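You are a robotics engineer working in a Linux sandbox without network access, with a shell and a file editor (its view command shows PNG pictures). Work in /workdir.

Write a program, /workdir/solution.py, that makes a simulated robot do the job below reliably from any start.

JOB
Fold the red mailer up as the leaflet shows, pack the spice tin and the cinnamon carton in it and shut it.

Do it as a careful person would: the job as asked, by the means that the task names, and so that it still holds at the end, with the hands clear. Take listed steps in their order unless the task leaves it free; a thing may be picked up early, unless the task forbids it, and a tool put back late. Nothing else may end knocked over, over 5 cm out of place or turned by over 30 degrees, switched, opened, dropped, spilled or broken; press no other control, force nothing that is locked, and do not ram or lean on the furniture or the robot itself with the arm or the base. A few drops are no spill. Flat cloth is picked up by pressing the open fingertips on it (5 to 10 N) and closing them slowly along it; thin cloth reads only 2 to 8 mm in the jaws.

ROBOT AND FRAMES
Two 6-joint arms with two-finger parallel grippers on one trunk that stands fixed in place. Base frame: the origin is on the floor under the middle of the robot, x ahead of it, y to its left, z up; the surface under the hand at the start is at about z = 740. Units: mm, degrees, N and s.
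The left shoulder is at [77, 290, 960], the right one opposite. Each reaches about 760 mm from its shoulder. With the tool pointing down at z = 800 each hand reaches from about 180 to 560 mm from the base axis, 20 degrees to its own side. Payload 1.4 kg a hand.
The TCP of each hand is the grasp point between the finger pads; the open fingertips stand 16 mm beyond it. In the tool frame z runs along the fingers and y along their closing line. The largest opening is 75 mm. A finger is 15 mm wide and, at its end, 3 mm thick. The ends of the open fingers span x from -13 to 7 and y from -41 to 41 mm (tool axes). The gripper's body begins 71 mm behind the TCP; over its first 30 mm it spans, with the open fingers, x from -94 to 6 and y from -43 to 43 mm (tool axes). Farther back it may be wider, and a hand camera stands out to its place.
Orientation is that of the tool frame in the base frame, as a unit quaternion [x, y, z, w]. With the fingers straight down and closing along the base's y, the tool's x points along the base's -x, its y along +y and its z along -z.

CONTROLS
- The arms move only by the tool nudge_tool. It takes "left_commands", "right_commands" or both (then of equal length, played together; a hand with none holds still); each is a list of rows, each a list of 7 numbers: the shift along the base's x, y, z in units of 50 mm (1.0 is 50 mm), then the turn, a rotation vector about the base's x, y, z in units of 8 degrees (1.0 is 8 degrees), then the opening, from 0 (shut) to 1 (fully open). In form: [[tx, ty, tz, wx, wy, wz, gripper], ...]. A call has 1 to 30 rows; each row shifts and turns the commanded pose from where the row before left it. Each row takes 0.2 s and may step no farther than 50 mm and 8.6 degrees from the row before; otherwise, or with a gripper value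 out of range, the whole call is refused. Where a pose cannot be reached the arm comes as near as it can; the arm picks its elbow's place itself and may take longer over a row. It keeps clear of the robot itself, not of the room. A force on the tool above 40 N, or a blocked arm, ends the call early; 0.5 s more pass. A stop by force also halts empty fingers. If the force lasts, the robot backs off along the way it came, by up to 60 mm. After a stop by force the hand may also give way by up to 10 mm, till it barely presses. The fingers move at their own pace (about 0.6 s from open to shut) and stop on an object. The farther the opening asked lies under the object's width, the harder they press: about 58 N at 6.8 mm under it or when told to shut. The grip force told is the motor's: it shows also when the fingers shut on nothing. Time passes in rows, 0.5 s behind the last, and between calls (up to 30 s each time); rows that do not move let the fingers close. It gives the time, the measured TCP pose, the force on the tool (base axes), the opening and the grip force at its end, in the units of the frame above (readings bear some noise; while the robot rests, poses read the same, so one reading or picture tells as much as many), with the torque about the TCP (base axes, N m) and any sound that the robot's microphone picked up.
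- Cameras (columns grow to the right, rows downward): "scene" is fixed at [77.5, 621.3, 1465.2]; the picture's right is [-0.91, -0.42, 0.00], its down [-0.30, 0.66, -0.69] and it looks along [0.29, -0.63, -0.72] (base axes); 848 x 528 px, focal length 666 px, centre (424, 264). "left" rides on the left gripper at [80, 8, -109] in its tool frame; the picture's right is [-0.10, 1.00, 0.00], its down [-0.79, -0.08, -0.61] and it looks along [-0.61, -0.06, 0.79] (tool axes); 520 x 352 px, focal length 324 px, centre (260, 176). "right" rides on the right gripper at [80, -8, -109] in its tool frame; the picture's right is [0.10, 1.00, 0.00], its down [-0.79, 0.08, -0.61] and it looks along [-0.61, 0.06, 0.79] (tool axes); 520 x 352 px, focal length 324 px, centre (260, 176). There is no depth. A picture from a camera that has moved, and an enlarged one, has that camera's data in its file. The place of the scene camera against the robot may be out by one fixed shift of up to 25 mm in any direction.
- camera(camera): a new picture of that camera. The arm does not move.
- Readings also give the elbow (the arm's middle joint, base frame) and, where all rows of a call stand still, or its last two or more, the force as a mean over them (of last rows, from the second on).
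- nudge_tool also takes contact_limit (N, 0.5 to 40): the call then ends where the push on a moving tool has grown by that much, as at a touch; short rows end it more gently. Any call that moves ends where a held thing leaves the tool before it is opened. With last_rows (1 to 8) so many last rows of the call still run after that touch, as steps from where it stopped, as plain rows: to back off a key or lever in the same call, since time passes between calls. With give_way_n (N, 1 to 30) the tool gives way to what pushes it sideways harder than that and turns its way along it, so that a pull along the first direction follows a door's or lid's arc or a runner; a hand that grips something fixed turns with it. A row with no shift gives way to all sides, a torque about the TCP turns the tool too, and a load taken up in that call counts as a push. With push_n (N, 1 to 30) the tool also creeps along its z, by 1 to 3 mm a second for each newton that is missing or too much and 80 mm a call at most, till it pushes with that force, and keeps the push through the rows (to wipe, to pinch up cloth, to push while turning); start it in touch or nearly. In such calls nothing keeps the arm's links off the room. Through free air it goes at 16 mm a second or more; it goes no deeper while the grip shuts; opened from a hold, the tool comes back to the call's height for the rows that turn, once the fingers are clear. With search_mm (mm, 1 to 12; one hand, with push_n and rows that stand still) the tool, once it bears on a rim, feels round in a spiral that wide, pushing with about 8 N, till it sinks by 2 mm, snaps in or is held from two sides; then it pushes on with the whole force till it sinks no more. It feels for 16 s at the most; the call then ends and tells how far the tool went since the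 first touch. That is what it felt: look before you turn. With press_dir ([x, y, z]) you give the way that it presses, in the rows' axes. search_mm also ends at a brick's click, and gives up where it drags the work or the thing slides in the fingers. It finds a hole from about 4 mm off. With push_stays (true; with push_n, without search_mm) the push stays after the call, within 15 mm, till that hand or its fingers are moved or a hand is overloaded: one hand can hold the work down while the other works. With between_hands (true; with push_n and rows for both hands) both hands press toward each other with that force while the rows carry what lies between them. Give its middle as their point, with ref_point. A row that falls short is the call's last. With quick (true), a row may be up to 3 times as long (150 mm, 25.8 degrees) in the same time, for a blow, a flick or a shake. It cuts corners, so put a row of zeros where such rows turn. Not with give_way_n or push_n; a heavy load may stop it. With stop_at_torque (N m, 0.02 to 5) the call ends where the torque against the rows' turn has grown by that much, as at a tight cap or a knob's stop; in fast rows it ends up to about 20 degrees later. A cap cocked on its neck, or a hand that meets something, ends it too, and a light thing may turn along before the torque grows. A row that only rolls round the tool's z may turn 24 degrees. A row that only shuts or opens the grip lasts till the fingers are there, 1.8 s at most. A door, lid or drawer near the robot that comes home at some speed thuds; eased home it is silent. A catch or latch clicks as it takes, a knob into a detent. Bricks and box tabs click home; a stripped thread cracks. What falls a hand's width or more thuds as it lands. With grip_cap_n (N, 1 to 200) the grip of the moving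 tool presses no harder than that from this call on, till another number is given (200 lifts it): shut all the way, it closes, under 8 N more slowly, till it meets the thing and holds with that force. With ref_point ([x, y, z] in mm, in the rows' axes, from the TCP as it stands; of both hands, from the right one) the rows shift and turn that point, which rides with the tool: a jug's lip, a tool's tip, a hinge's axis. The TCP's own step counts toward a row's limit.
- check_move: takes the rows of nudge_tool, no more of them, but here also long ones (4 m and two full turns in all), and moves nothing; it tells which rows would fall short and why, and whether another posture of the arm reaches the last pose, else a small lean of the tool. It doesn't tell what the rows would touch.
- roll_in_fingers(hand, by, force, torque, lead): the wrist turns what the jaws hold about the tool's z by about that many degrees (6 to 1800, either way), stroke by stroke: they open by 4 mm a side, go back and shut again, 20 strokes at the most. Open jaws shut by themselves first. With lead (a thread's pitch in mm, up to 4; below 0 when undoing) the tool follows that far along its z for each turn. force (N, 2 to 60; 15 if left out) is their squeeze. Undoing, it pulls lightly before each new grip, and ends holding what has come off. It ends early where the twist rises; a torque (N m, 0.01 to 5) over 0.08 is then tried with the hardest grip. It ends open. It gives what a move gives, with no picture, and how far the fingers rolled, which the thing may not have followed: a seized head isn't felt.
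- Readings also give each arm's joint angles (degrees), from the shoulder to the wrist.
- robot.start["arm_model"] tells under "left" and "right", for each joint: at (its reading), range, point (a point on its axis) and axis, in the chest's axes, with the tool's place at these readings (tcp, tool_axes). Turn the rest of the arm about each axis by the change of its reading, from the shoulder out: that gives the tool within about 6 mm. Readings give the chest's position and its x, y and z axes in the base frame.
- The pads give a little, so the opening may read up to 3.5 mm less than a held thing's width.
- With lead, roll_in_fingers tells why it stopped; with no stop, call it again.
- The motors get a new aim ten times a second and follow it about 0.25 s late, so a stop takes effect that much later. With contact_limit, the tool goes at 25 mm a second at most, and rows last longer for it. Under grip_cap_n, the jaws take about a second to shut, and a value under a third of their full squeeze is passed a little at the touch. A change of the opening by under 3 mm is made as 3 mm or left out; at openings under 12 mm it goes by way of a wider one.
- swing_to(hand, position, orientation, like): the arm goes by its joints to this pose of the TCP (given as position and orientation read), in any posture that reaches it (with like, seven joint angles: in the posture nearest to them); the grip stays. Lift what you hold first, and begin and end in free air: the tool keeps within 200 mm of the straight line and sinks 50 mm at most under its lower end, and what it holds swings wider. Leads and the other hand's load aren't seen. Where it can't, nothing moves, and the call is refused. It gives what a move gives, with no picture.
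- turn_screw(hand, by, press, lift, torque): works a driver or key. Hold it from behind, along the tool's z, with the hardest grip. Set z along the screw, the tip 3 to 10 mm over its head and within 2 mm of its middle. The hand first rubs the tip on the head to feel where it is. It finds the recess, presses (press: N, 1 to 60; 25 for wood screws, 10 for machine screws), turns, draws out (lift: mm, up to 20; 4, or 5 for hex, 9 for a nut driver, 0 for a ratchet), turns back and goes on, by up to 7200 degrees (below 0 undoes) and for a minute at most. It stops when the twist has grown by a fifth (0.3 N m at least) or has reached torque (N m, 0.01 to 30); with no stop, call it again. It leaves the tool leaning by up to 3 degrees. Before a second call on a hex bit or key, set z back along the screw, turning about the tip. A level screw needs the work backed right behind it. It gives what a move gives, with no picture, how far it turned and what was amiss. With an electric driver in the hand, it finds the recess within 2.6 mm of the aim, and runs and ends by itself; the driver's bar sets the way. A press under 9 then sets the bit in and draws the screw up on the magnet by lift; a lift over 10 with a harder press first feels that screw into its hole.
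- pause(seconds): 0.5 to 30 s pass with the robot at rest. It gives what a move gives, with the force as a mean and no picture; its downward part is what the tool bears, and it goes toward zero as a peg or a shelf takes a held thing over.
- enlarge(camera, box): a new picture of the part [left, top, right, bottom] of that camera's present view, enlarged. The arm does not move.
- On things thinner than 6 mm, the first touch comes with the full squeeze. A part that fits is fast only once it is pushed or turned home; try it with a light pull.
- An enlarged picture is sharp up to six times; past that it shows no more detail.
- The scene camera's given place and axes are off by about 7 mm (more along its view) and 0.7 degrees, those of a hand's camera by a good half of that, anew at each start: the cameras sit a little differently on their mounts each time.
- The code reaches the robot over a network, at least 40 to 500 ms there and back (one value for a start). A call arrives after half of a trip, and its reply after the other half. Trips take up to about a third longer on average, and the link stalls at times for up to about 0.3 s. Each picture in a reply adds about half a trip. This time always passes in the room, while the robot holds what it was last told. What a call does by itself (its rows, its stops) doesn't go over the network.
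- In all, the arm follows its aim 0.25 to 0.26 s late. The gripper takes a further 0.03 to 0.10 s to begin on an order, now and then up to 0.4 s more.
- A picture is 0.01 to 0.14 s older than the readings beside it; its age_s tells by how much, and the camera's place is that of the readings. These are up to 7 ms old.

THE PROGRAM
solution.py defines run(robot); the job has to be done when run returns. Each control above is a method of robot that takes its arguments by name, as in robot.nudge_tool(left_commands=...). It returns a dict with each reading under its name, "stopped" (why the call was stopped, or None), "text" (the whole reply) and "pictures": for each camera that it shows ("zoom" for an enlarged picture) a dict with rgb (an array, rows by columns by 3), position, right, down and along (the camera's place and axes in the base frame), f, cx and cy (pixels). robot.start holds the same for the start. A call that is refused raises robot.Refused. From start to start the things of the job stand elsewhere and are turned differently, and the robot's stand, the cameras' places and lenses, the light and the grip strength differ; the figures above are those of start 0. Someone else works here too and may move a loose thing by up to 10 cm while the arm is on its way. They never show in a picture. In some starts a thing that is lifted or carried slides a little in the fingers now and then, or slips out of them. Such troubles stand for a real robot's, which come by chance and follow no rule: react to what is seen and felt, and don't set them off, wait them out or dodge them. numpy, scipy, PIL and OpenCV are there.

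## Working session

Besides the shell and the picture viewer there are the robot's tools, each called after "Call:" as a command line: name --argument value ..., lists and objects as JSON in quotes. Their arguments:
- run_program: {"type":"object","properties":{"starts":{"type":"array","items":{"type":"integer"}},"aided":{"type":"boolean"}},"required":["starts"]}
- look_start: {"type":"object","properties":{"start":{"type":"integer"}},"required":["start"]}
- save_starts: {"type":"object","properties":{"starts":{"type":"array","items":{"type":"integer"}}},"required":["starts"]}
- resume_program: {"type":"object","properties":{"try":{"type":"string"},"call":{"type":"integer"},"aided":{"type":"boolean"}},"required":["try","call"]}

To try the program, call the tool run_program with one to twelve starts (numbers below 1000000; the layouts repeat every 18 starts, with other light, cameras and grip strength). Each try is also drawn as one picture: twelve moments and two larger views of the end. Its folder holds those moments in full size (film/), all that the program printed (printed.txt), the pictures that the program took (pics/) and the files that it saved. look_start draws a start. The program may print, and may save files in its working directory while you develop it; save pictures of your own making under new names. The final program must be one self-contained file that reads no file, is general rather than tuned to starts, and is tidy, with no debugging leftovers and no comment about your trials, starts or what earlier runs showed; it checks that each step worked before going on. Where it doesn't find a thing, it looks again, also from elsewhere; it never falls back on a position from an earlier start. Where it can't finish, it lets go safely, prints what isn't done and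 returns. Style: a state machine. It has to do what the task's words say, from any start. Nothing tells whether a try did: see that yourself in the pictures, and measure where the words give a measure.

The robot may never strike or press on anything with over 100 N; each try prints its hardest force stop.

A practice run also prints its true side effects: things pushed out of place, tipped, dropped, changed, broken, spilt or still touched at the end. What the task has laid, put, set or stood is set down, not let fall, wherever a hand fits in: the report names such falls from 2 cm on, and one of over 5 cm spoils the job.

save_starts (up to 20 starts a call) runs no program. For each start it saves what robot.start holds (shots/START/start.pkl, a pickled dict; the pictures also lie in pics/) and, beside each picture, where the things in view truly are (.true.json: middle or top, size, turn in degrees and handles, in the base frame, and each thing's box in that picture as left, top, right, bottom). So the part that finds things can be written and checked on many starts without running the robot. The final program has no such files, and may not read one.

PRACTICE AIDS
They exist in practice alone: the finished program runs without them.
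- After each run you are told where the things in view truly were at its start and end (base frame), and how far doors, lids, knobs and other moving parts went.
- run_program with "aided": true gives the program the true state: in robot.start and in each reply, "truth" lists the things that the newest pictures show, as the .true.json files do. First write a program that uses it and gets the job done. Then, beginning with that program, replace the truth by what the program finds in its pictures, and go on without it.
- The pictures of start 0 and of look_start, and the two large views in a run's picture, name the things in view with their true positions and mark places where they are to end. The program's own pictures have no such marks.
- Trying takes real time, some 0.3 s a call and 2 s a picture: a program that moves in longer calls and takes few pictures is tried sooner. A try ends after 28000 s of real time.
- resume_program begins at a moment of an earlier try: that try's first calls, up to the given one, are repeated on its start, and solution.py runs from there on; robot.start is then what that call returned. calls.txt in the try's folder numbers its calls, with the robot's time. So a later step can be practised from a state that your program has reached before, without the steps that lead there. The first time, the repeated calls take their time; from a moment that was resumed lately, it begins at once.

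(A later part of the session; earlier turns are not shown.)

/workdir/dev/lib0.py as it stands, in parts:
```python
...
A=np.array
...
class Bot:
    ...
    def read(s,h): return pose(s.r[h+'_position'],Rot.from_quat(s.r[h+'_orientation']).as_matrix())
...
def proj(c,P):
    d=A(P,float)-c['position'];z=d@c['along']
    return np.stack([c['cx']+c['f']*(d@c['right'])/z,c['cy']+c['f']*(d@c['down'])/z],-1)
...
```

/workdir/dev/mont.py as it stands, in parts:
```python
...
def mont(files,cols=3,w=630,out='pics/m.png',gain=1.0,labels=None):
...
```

View /workdir/pics/m.png

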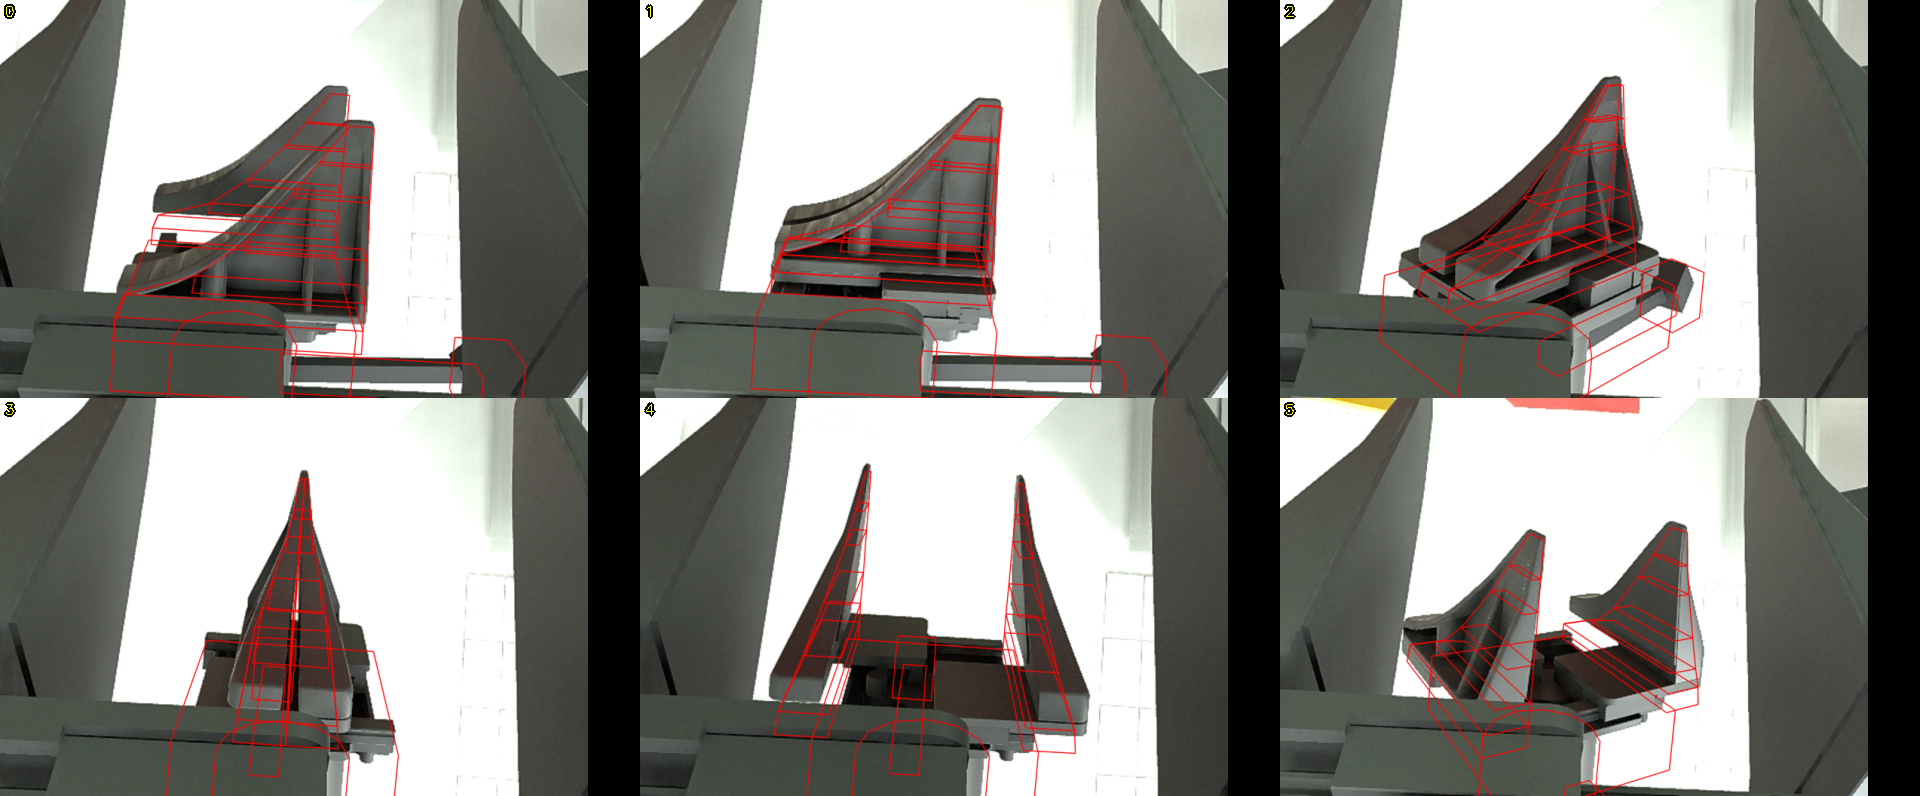

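```bash
cd /workdir; ls; ls dev runs; cat dev/lib0.py
```

```text
dev
pics
runs
shots
solution.py
start0
dev:
a1.py
a2.py
a3.py
a4.py
e1.py
e2.py
e3.py
e4.py
e5.py
geo0.py
lib0.py
mk.py
model.py
mont.py
rect.py

runs:
002_start0
003_start4
004_start4
005_start4
006_start4
007_start4
008_start4
009_start4
010_start4
011_start4
012_start4
013_start4
import numpy as np, cv2, pickle
from scipy.spatial.transform import Rotation as Rot, Slerp
np.set_printoptions(precision=1,suppress=True,linewidth=200)
A=np.array
RESUME=globals().get('RESUME')
def unit(v): v=A(v,float); return v/np.linalg.norm(v)
def rot(axis,deg): return Rot.from_rotvec(unit(axis)*np.radians(deg)).as_matrix()
def pose(p,R):
    T=np.eye(4);T[:3,:3]=R;T[:3,3]=p;return T
def frame(z,x):
    z=unit(z);x=A(x,float);x=unit(x-z*(x@z));return np.c_[x,np.cross(z,x),z]
DOWN=frame([0,0,-1],[-1,0,0])
class Kin:
    def __init__(s,m,chest=(0,0,960.)):
        s.at=A(m['at']);s.rng=A(m['range']);s.pt=A(m['point'])+chest;s.ax=A(m['axis'])
        U,_,V=np.linalg.svd(A(m['tool_axes']).T)
        s.T0=pose(A(m['tcp'])+chest,U@V)
        s.J=[0,1,3,4,5,6]
    def fk(s,q,allp=False):
        T=np.eye(4);P=[];X=[]
        for j in s.J:
            P.append(T[:3,:3]@s.pt[j]+T[:3,3]);X.append(T[:3,:3]@unit(s.ax[j]))
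            R=rot(s.ax[j],q[j]-s.at[j]);T=T@pose(s.pt[j]-R@s.pt[j],R)
        T=T@s.T0
        return (T,A(P),A(X)) if allp else T
class Bot:
    def __init__(s,robot):
        s.robot=robot;s.r=robot.start;s.log=[]
        if RESUME: s.r={**RESUME['state'],**s.r}
        s.cmd={h:s.read(h) for h in('left','right')}
        s.g={h:s.r[h+'_gripper_width']/75 for h in s.cmd}
        s.truth={}
        if RESUME:
            s.cmd={h:A(T) for h,T in RESUME['cmd'].items()};s.g=dict(RESUME['g']);s.truth=RESUME['truth']
            s.log=[{'pic':None}]*(RESUME['n']-1)+[{**s.r,'cmd':dict(s.cmd),'g':dict(s.g),'truth':dict(s.truth)}]
        s.note(s.r)
    def wait(s,t):
        s.r=s.robot.pause(seconds=t);s.note(s.r);s.log.append({**s.r,'cmd':dict(s.cmd),'g':dict(s.g)})
    def note(s,r):
        for t in r.get('truth',[]): s.truth[t['name'].replace('red mailer ','')]=t
    def read(s,h): return pose(s.r[h+'_position'],Rot.from_quat(s.r[h+'_orientation']).as_matrix())
    def box(s):
        m=s.truth['red mailer'];return pose([m['centre'][0],m['centre'][1],740],rot([0,0,1],m['yaw']+90))
    def angles(s):
        ab=lambda n:''.join(w[0] for w in n.split()).upper() if ' ' in n else n
        m=s.truth['red mailer']
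        return f"[{m['centre'][0]:.0f} {m['centre'][1]:.0f} {m['centre'][2]:.0f} {m['yaw']:.0f} t{m['tilt']}] "+' '.join(f"{ab(n)}={t['now']:.0f}" for n,t in s.truth.items() if 'now' in t and abs(t['now'])>0.5)
    def rows(s,h,Ts,gs):
        out=[];c=s.cmd[h]
        for T,g in zip(Ts,gs):
            out.append([*((T[:3,3]-c[:3,3])/50),*(Rot.from_matrix(T[:3,:3]@c[:3,:3].T).as_rotvec(degrees=True)/8),float(np.clip(g,0,1))]);c=T
        s.cmd[h]=c;s.g[h]=gs[-1]
        return [[float(x) for x in r] for r in out]
    def play(s,paths,**kw):
        n=max(len(p) for p in paths.values())
        for i in range(0,n,30):
            args={}
            for h,p in paths.items():
                p=(list(p)+[p[-1]]*n)[:n][i:i+30]
                args[h+'_commands']=s.rows(h,[x[0] for x in p],[x[1] for x in p])
            s.r=s.robot.nudge_tool(**args,**kw);s.note(s.r)
            s.log.append({k:v for k,v in s.r.items() if k not in('pictures',)}|{'cmd':{h:T.copy() for h,T in s.cmd.items()},'g':dict(s.g)})
            for k,v in s.r.items():
                if 'reach' in k: print('SHORT',k[:5],v)
            if s.r['stopped']:
                print('STOPPED',s.r['stopped'])
                for h in paths: s.cmd[h]=s.read(h)
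                break
        return s.r
    def line(s,h,Ts,g=None,step=40,deg=8,start=None):
        if isinstance(Ts,np.ndarray) and Ts.ndim==2: Ts=[Ts]
        g=s.g[h] if g is None else g
        c=s.cmd[h] if start is None else start;out=[]
        for T in Ts:
            w=Rot.from_matrix(T[:3,:3]@c[:3,:3].T).as_rotvec()
            n=int(max(1,np.ceil(np.linalg.norm(T[:3,3]-c[:3,3])/step),np.ceil(np.degrees(np.linalg.norm(w))/deg)))
            for k in range(1,n+1):
                out.append((pose(c[:3,3]+(T[:3,3]-c[:3,3])*k/n,Rot.from_rotvec(w*k/n).as_matrix()@c[:3,:3]),g))
            c=T
        return out
    def move(s,h,Ts,g=None,step=40,deg=8,**kw): return s.play({h:s.line(h,Ts,g,step,deg)},**kw)
    def move2(s,L,R,gl=None,gr=None,step=40,deg=8,**kw): return s.play({'left':s.line('left',L,gl,step,deg),'right':s.line('right',R,gr,step,deg)},**kw)
    def pic(s,cam,box=None):
        r=s.robot.camera(camera=cam) if box is None else s.robot.enlarge(camera=cam,box=[int(x) for x in box])
        s.note(r);p=r['pictures'][cam if box is None else 'zoom']
        s.log.append({'pic':p,'cam':cam,'state':{k:v for k,v in s.r.items() if k not in('pictures','truth')},'cmd':{h:T.copy() for h,T in s.cmd.items()},'g':dict(s.g),'truth':dict(s.truth)})
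        return p
    def zoom(s,P,half):
        c=s.scene;u=proj(c,A([P]))[0]
        w=half*c['f']/((A(P)-c['position'])@c['along'])
        return s.pic('scene',[max(0,u[0]-w*1.6),max(0,u[1]-w),min(848,u[0]+w*1.6),min(528,u[1]+w)])
    def say(s,tag,h=None):
        t=f'{len(s.log):3d} {tag} '
        if h:
            B=np.linalg.inv(s.box());t+=f"p{(B@s.read(h))[:3,3]} err{s.read(h)[:3,3]-s.cmd[h][:3,3]} F{A(s.r[h+'_wrist_force'])} w{s.r[h+'_gripper_width']:.0f} "
        print(t+s.angles())
    def save(s): pickle.dump(s.log,open('log.pkl','wb'))
def proj(c,P):
    d=A(P,float)-c['position'];z=d@c['along']
    return np.stack([c['cx']+c['f']*(d@c['right'])/z,c['cy']+c['f']*(d@c['down'])/z],-1)
QLO=A([-148,-88,2,-88,2,-118.]);QHI=A([173,118,175,88,178,118.])
def ik(h,T):
    m=A([1,1 if h=='left' else -1,1.]);p,x,z=T[:3,3]*m,T[:3,0]*m,T[:3,2]*m
    W=p-166.5*z-44*x-[60,300,960];psi=np.arctan2(W[1],W[0])
    e=A([np.cos(psi),np.sin(psi),0]);a=A([-e[1],e[0],0]);d=unit(z-(z@a)*a)
    phi=np.arctan2(d@e,d[2])%(2*np.pi);n=-np.cos(phi)*e+np.sin(phi)*A([0,0,1])
    r,hh=(W-73.9*d)@e-20,(W-73.9*d)[2];D=np.hypot(r,hh)
    c=(D*D-264**2-252.24**2)/(2*264*252.24);el=np.arccos(np.clip(c,-1,1))
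    q2=np.arctan2(r,hh)-np.arctan2(252.24*np.sin(el),264+252.24*np.cos(el));q4=el+np.radians(13.76)
    q7=np.arctan2(np.cross(-n,x)@-z,-n@x)
    q=np.degrees([-psi,q2,q4,phi-q2-q4,np.arcsin(z@a)+np.pi/2,q7])
    return q,min((q-QLO).min(),(QHI-q).min(),(505-D)/2)
def _play(s,paths,**kw):
    for h,p in paths.items():
        for T,g in p:
            q,m=ik(h,T)
            if m<0: raise RuntimeError(f'unreachable {h} {T[:3,3]} {q} {m}')
    return s.play0(paths,**kw)
Bot.play0=Bot.play;Bot.play=_play
def settle(s,h,T,n=2,g=None,**kw):
    s.move(h,T,g=g,**kw)
    for _ in range(n):
        e=T[:3,3]-s.read(h)[:3,3]
        if np.linalg.norm(e)<1.5: break
        C=s.cmd[h].copy();C[:3,3]+=0.8*e;s.move(h,C)
Bot.settle=settle
def tipT(B,p,R,tip): 
    return B@pose(A(p,float)-R@A(tip,float),R)
def hzoom(s,h,P,half):
    M=pose([80,8 if h=='left' else -8,-109],np.c_[unit([-.1 if h=='left' else .1,1,0]),unit([-.79,-.08 if h=='left' else .08,-.61]),unit([-.61,-.06 if h=='left' else .06,.79])])
    T=s.read(h)@M;d=(A(P)-T[:3,3])@T[:3,:3];u=A([260,176])+324*d[:2]/d[2];w=half*324/d[2]
    return s.pic(h,[max(0,u[0]-w*1.48),max(0,u[1]-w),min(520,u[0]+w*1.48),min(352,u[1]+w)])
Bot.hzoom=hzoom
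```

```bash
cd /workdir; cat dev/geo0.py; cat dev/mk.py; cat dev/model.py; cat dev/mont.py
```

```text
HALF=[(296.5,0),(296.5,59),(294.7,68.2),(289.5,76),(281.7,81.2),(272.5,83),(238.5,83),(238.5,87.8),(231.3,87.8),(211.8,143.3),(174.5,143.3),(160,134.5),(148.7,124.8),(138.5,114.5),(131,105),(127.5,96),(124,95.5),(121.3,95.5),(119.3,125.5),(106,150.2),(65.3,150.2),(62,146.7),(60.2,147),(60.2,164),(56,164),(52.7,233.3),(43,233.3),(41,236.3),(21,236.3),(19,233.3),(-19,233.3),(-21,236.3),(-41,236.3),(-43,233.3),(-52.7,233.3),(-56,164),(-60.2,164),(-60.2,147),(-62,146.7),(-65.3,150.2),(-106,150.2),(-119.3,125.5),(-121.3,95.5),(-124,95.5),(-124,10),(-117,7),(-114,0)]
OUT=A(HALF+[(u,-v) for u,v in HALF[-2:0:-1]])
def outline_pts(step=3):
    P=[];N=[]
    for a,b in zip(OUT,np.roll(OUT,-1,0)):
        L=np.linalg.norm(b-a);n=int(L/step)
        if L<6: continue
        t=(b-a)/L
        for k in range(n): P.append(a+(b-a)*(k+.5)/n);N.append([t[1],-t[0]])
    return A(P),A(N)
def redness(rgb):
    f=cv2.GaussianBlur(rgb.astype(np.float32),(0,0),0.7)
    return (f[...,0]-f[...,1])/(f[...,0]+f[...,1]+10)
def camT(c): return pose(c['position'],np.c_[c['right'],c['down'],c['along']])
def projT(T,c,P):
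    d=(P-T[:3,3])@T[:3,:3]
    return np.stack([c['cx']+c['f']*d[...,0]/d[...,2],c['cy']+c['f']*d[...,1]/d[...,2]],-1)
def samp(im,q): 
    q=(q-0.5).astype(np.float32)
    return cv2.remap(im,q[...,0].reshape(-1,1) if q.ndim==2 else q[...,0],q[...,1].reshape(-1,1) if q.ndim==2 else q[...,1],cv2.INTER_LINEAR,borderMode=cv2.BORDER_CONSTANT,borderValue=float('nan')).reshape(q.shape[:-1])
def twist(x): return pose(x[:3],Rot.from_rotvec(x[3:]).as_matrix())
def fit_cam(c,B,T0=None):
    from scipy.optimize import least_squares
    P2,N2=outline_pts();rgb=c['rgb'].astype(np.float32)
    rd=rgb[...,0]-rgb[...,1];rn=redness(c['rgb']);val=rgb.max(2)
    P=(np.c_[P2,np.full(len(P2),2.0),np.ones(len(P2))]@B.T)[:,:3];N=np.c_[N2,np.zeros(len(P2))]@B[:3,:3].T
    T=camT(c) if T0 is None else T0
    for rng in(45,35,25,15,8,5,4,4):
        q=projT(T,c,P);t=projT(T,c,P+np.cross([0,0,1],N))-q;t/=np.linalg.norm(t,axis=1)[:,None]
        n=np.c_[t[:,1],-t[:,0]];n*=np.sign(((projT(T,c,P+N)-q)*n).sum(1))[:,None]
        s=np.arange(-rng-4,rng+4.01,0.5);Q=q[:,None]+s[None,:,None]*n[:,None]
        r=samp(rn,Q);v=samp(val,Q);d=samp(rd,Q)
        ok=(r[:,:-14]>0.2)&(r[:,14:]<0.0)&(v[:,14:]>110)
        g=np.where(ok,np.nan_to_num(d[:,5:-9]-d[:,9:-5]),0)*np.exp(-(s[7:-7]/rng)**2)
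        k=g.argmax(1);good=g.max(1)>10
        tg=Q[np.arange(len(P)),k+7][good];nn=n[good];PP=P[good]
        def res(x): return np.r_[((projT(T@twist(x),c,PP)-tg)*nn).sum(1),x[:3]*0.02]
        o=least_squares(res,np.zeros(6),loss='cauchy',f_scale=max(0.5,rng/6),x_scale=[1,1,1,.003,.003,.003])
        T=T@twist(o.x)
    return T,good.sum(),np.median(abs(o.fun[:-3])),tg
"""mk.py file1 file2 ... [--resume RUN CALL]: builds solution.py"""
import sys,glob,pickle,numpy as np
a=sys.argv[1:];res=None
if '--resume' in a:
    i=a.index('--resume');run=sorted(glob.glob('runs/%s*'%a[i+1]))[-1];n=int(a[i+2]);a=a[:i]
    L=pickle.load(open(run+'/log.pkl','rb'))
    x=L[n-1];tr={}
    for y in L[:n]:
        t=y.get('truth',[])
        for k in (t.values() if isinstance(t,dict) else t): tr[k['name'].replace('red mailer ','')]=k
    st=x.get('state',x)
    res=dict(cmd={h:T.tolist() for h,T in x['cmd'].items()},g=x.get('g') or {h:st[h+'_gripper_width']/75 for h in x['cmd']},truth=tr,n=n,run=run,state={k:v for k,v in st.items() if k not in('cmd','truth','text')})
    print(run,n,st['time_s'])
open('solution.py','w').write('RESUME=%r\n'%res+'\n'.join(open('dev/'+f).read() for f in a))
from scipy.spatial import ConvexHull
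# finger sections: z, xmin, xmax, thickness
FSEC=[(16,-4,6,2),(0,-15,6,4),(-14,-25,6,6.5),(-36,-43,6,12),(-52,-63,6,16),(-62,-92,6,19),(-71,-92,6,20)]
def boxpts(x,y,z): return A([[a,b,c] for a in x for b in y for c in z],float)
def cyl(c,r,z,n=12): return A([[c[0]+r*np.cos(t),c[1]+r*np.sin(t),k] for t in np.arange(n)*2*np.pi/n for k in z])
def hand_parts(w,h='left'):
    P=[]
    for sg in(1,-1):
        for a,b in zip(FSEC,FSEC[1:]):
            P.append(np.vstack([boxpts(s[1:3],[sg*w/2,sg*(w/2+s[3])],[s[0]]) for s in(a,b)]))
    P.append(boxpts([-94,6],[-43,43],[-71,-101]))
    P.append(cyl([-44,0],30,[-101,-195]))
    cy=8 if h=='left' else -8
    P.append(boxpts([70,98],[cy-12,cy+12],[-103,-131]))
    P.append(boxpts([-20,80],[cy-7,cy+7],[-114,-126]))
    return P
def draw_parts(im,parts,pr,col,th=1):
    for p in parts:
        q=pr(p).astype(np.float32);cv2.polylines(im,[cv2.convexHull(q).astype(np.int32)],1,col,th,cv2.LINE_AA)
import sys,glob,cv2,numpy as np,os
def mont(files,cols=3,w=630,out='pics/m.png',gain=1.0,labels=None):
    ims=[]
    for i,f in enumerate(files):
        im=cv2.imread(f) if isinstance(f,str) else f
        h=int(w*528/848)
        s=min(w/im.shape[1],h/im.shape[0]);im=cv2.resize(im,None,fx=s,fy=s,interpolation=cv2.INTER_AREA if s<1 else cv2.INTER_CUBIC)
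        im=np.clip(im*gain,0,255).astype(np.uint8)
        c=np.zeros((h,w,3),np.uint8);c[:im.shape[0],:im.shape[1]]=im[:h,:w]
        t=labels[i] if labels else (os.path.basename(f)[:-4] if isinstance(f,str) else str(i))
        cv2.putText(c,t,(4,16),0,0.5,(0,0,0),3);cv2.putText(c,t,(4,16),0,0.5,(0,255,255),1)
        ims.append(c)
    while len(ims)%cols: ims.append(ims[0]*0)
    cv2.imwrite(out,np.vstack([np.hstack(ims[i:i+cols]) for i in range(0,len(ims),cols)]))
if __name__=='__main__':
    run=sorted(glob.glob('runs/%s*'%sys.argv[1]))[-1] if sys.argv[1]!='last' else sorted(glob.glob('runs/*'))[-1]
    pat=sys.argv[2] if len(sys.argv)>2 else '*'
    fs=[f for f in sorted(glob.glob(f'{run}/pics/*{pat}*.png')) if not os.path.basename(f).startswith('000')]
    sl=sys.argv[3] if len(sys.argv)>3 else ':'
    fs=eval(f'fs[{sl}]') if ':' in sl else [fs[int(i)] for i in sl.split(',')]
    cols=int(sys.argv[4]) if len(sys.argv)>4 else 3
    w=int(sys.argv[5]) if len(sys.argv)>5 else 520
    mont(fs,cols,w,gain=float(sys.argv[6]) if len(sys.argv)>6 else 1.0);print(run,len(fs))
```

View /workdir/start0/pics/000_scene.png

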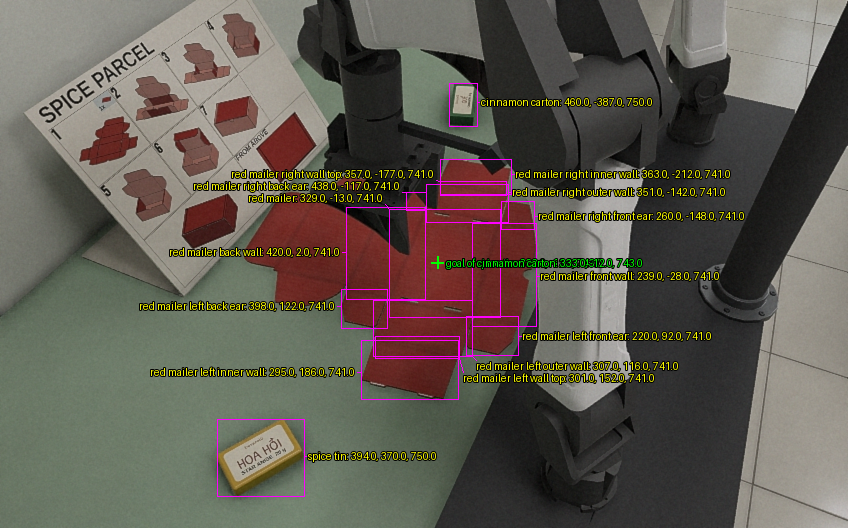

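```bash
cd /workdir; ls -t pics | head -40; cat dev/e5.py; ls runs/002_start0/pics; cat shots/4/pics/000_scene.true.json | head -c 3000
```

```text
m.png
rect.png
b.png
a.png
m1.png
m0.png
def run(robot):
  b=Bot(robot);B=b.box()
  try:
    tl=[-3,37.5,16];h='left'
    R=lambda el: rot([1,0,0],el-90)@DOWN
    arc=lambda a,r=58: tipT(B,[0,98+r*np.cos(np.radians(a)),r*np.sin(np.radians(a))],R(np.clip(a,35,85)),tl)
    b.move(h,[tipT(B,[0,185,45],R(35),tl),arc(30),arc(60),arc(90),arc(100)],step=20);b.say('100',h)
    b.move(h,[arc(60),arc(30)],step=25);b.say('off',h)
    t=[0,0,16]
    arc=lambda a,r=42: tipT(B,[0,98+r*np.cos(np.radians(a)),r*np.sin(np.radians(a))],R(35),t)
    b.move(h,[tipT(B,[0,260,110],R(35),tl)],step=40)
    b.move(h,[tipT(B,[0,260,30],R(35),t)],g=0,step=40);b.say('free',h)
    for amax,w in((165,4),(165,10),(165,20),(165,30)):
        b.move(h,[arc(a) for a in range(45,amax+1,30)]+[arc(amax)],step=40);b.say(f'arc {amax}',h)
        if w: b.wait(w);b.say('held',h)
        
        b.move(h,[arc(a,50) for a in range(amax-30,29,-30)],step=40);b.say(f'off',h)
    
  finally: b.save()
000_left.json
000_left.png
000_right.json
000_right.png
000_scene.json
000_scene.png
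001_zoom.json
001_zoom.png
002_zoom.json
002_zoom.png
003_zoom.json
003_zoom.png
004_zoom.json
004_zoom.png
005_zoom.json
005_zoom.png
006_zoom.json
006_zoom.png
007_zoom.json
007_zoom.png
{"time_s": 0.0, "things": [{"name": "red mailer", "centre": [432.0, 31.0, 741.0], "size": [196.0, 118.0, 3.0], "yaw": -79.0, "tilt": 0, "foot_top_z": [740.0, 743.0], "box": [404, 290, 501, 407]}, {"name": "spice tin", "centre": [591.0, 270.0, 750.0], "size": [85.0, 52.0, 20.0], "yaw": 146.0, "tilt": 0, "foot_top_z": [740.0, 760.0], "box": [272, 391, 323, 453]}, {"name": "red mailer inside", "top": [436.0, 32.0, 743.0], "size": [152.0, 91.0], "yaw": -79.0}, {"name": "cinnamon carton", "centre": [561.0, -371.0, 750.0], "size": [110.0, 44.0, 20.0], "yaw": 145.0, "tilt": 0, "foot_top_z": [740.0, 760.0], "box": [461, 142, 507, 189]}, {"name": "red mailer left inner wall", "centre": [394.0, 229.0, 741.0], "handles": [[389.0, 253.0, 741.0]], "moves": "turns", "axis": [0.98, 0.19, 0.0], "pivot": [400.0, 198.0, 741.0], "now": 0.0, "shut_open": [90.0, 0.0], "box": [381, 428, 461, 488]}, {"name": "red mailer left wall top", "centre": [401.0, 195.0, 741.0], "moves": "turns", "axis": [0.98, 0.19, 0.0], "pivot": [401.0, 191.0, 741.0], "now": 0.0, "shut_open": [90.0, 0.0], "box": [392, 425, 462, 448]}, {"name": "red mailer left outer wall", "centre": [407.0, 159.0, 741.0], "moves": "turns", "axis": [0.98, 0.19, 0.0], "pivot": [414.0, 127.0, 741.0], "now": -0.0, "shut_open": [90.0, 0.0], "box": [390, 387, 474, 446]}, {"name": "red mailer right inner wall", "centre": [471.0, -168.0, 741.0], "handles": [[475.0, -191.0, 741.0]], "moves": "turns", "axis": [-0.98, -0.19, 0.0], "pivot": [465.0, -136.0, 741.0], "now": 0.0, "shut_open": [90.0, 0.0], "box": [449, 235, 513, 275]}, {"name": "red mailer left front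 ear", "centre": [321.0, 133.0, 741.0], "handles": [[321.0, 154.0, 741.0]], "moves": "turns", "axis": [0.98, 0.19, 0.0], "pivot": [324.0, 107.0, 741.0], "now": -0.0, "shut_open": [90.0, 0.0], "box": [469, 405, 513, 446]}]}
```

```bash
cd /workdir; python3 - <<'E'
import sys;sys.path.insert(0,'dev')
from mont import *
fs=[f'shots/{i}/pics/000_scene.png' for i in range(18)]
mont(fs,4,480,out='pics/all.png')
E
```

```text
(no output)
```

View /workdir/pics/all.png

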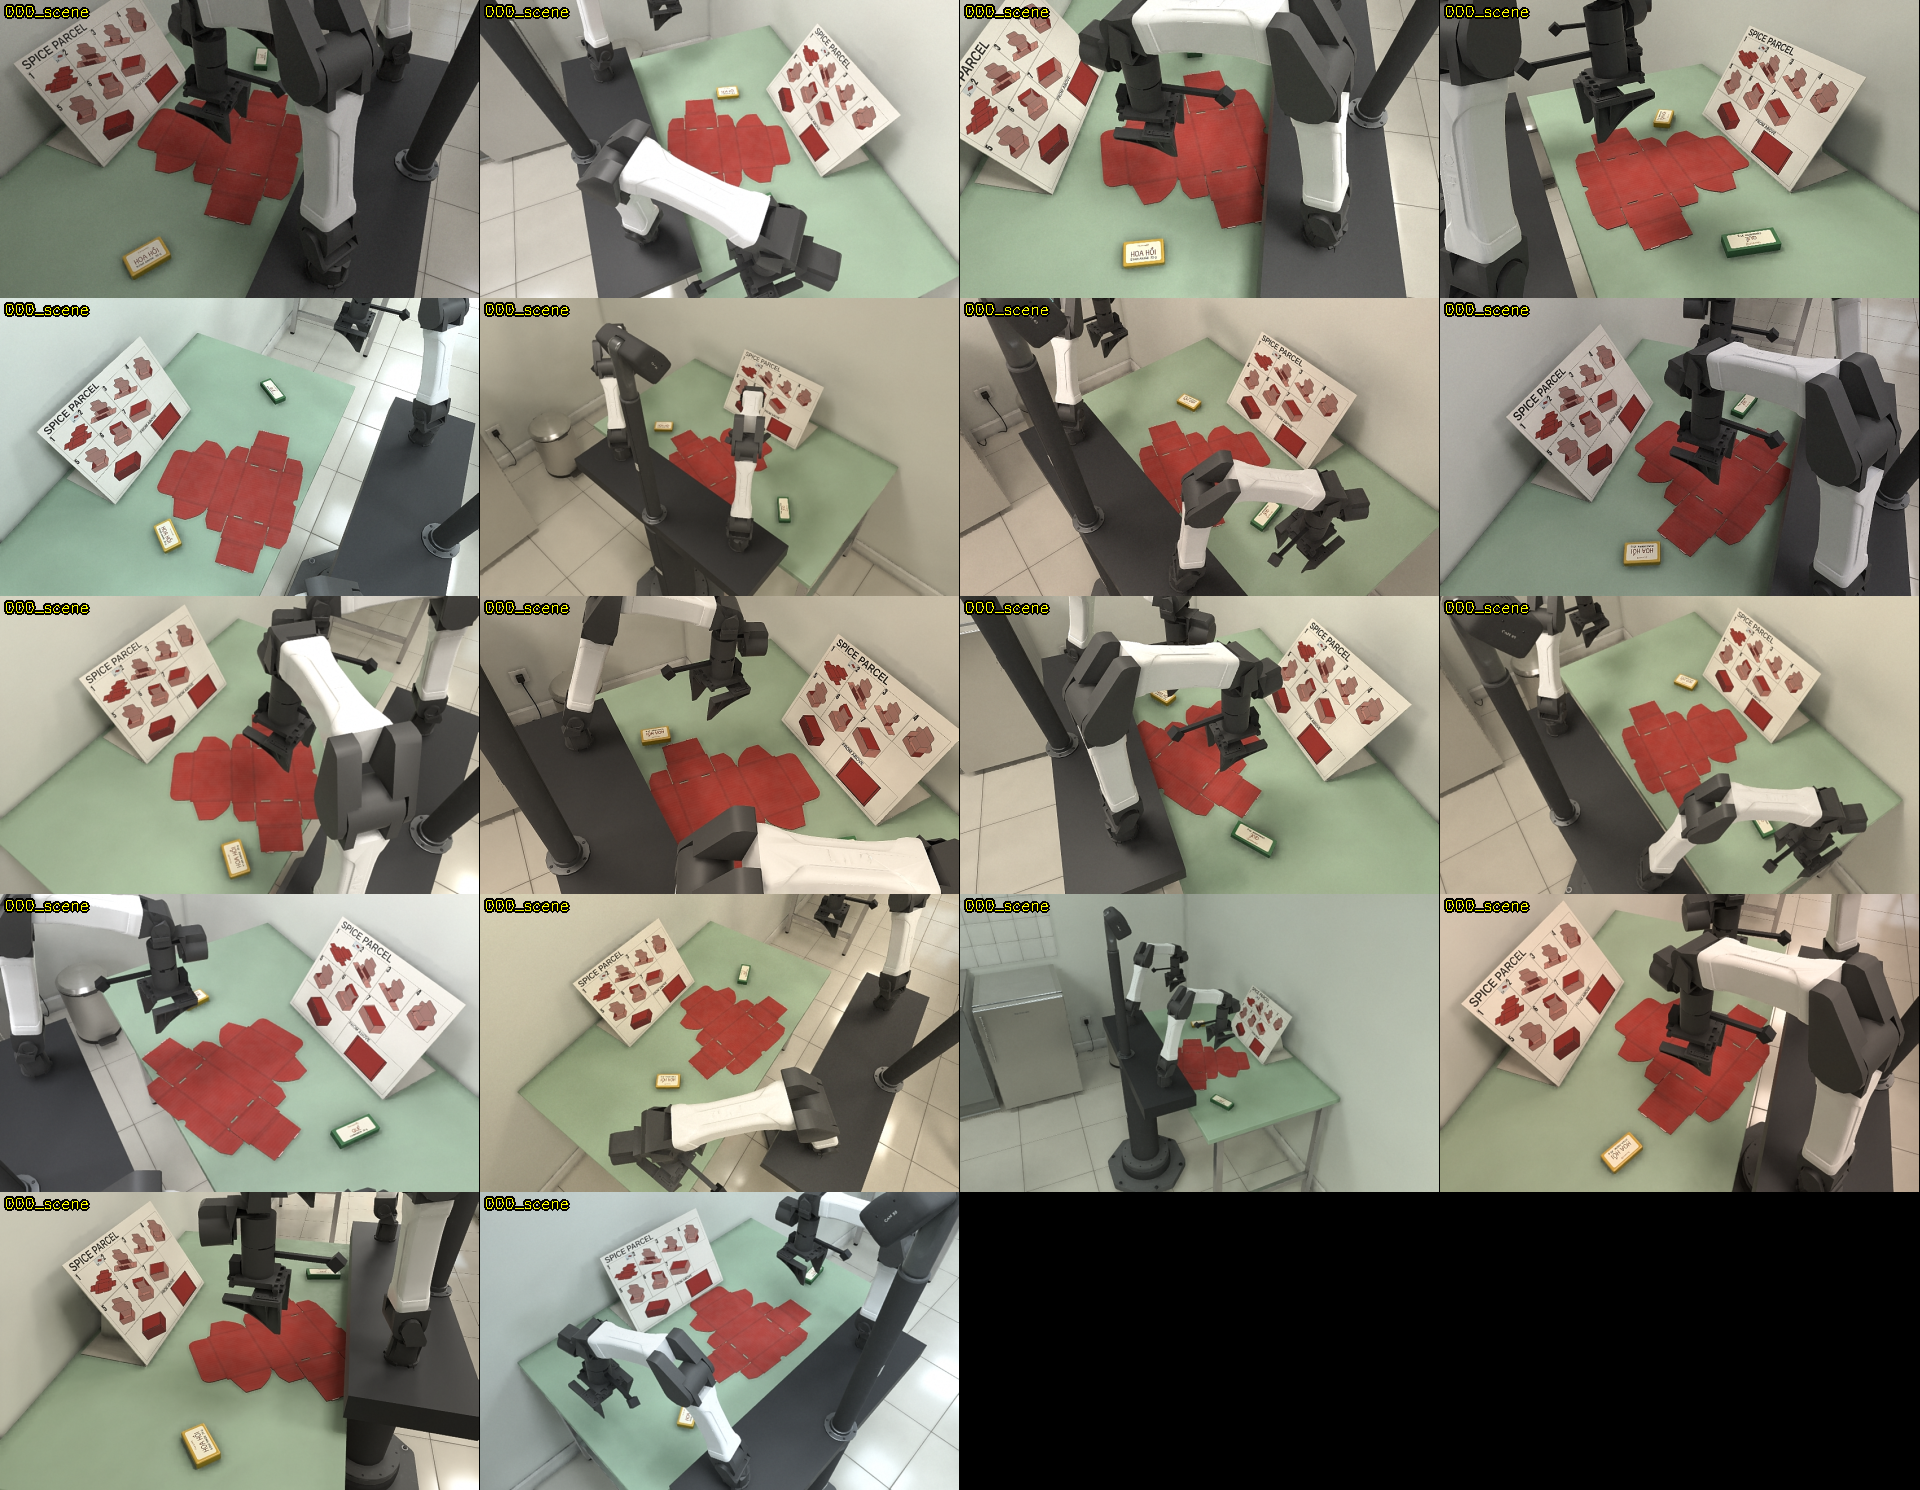

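```bash
cd /workdir; python3 - <<'E'
import pickle,json,cv2,numpy as np,sys
sys.path.insert(0,'dev')
exec(open('dev/lib0.py').read());exec(open('dev/geo0.py').read())
from mont import mont
ims=[]
for s in (4,13,14,16,5,7):
    st=pickle.load(open(f'shots/{s}/start.pkl','rb'));c=st['pictures']['scene'];c={k:A(v) for k,v in c.items()}
    im=np.ascontiguousarray(np.clip(c['rgb'][...,::-1]*1.4,0,255).astype(np.uint8))
    x0,x1,y,z0,z1=-120,120,380,855,895
    for z in(z0,z1):
        q=proj(c,[[x0,-y,z],[x1,-y,z],[x1,y,z],[x0,y,z]]);cv2.polylines(im,[q.astype(np.int32)],1,(0,255,255) if z==z1 else (255,0,255),1)
    ims.append(im)
mont(ims,2,848,out='pics/m.png')
E
```

```text
(no output)
```

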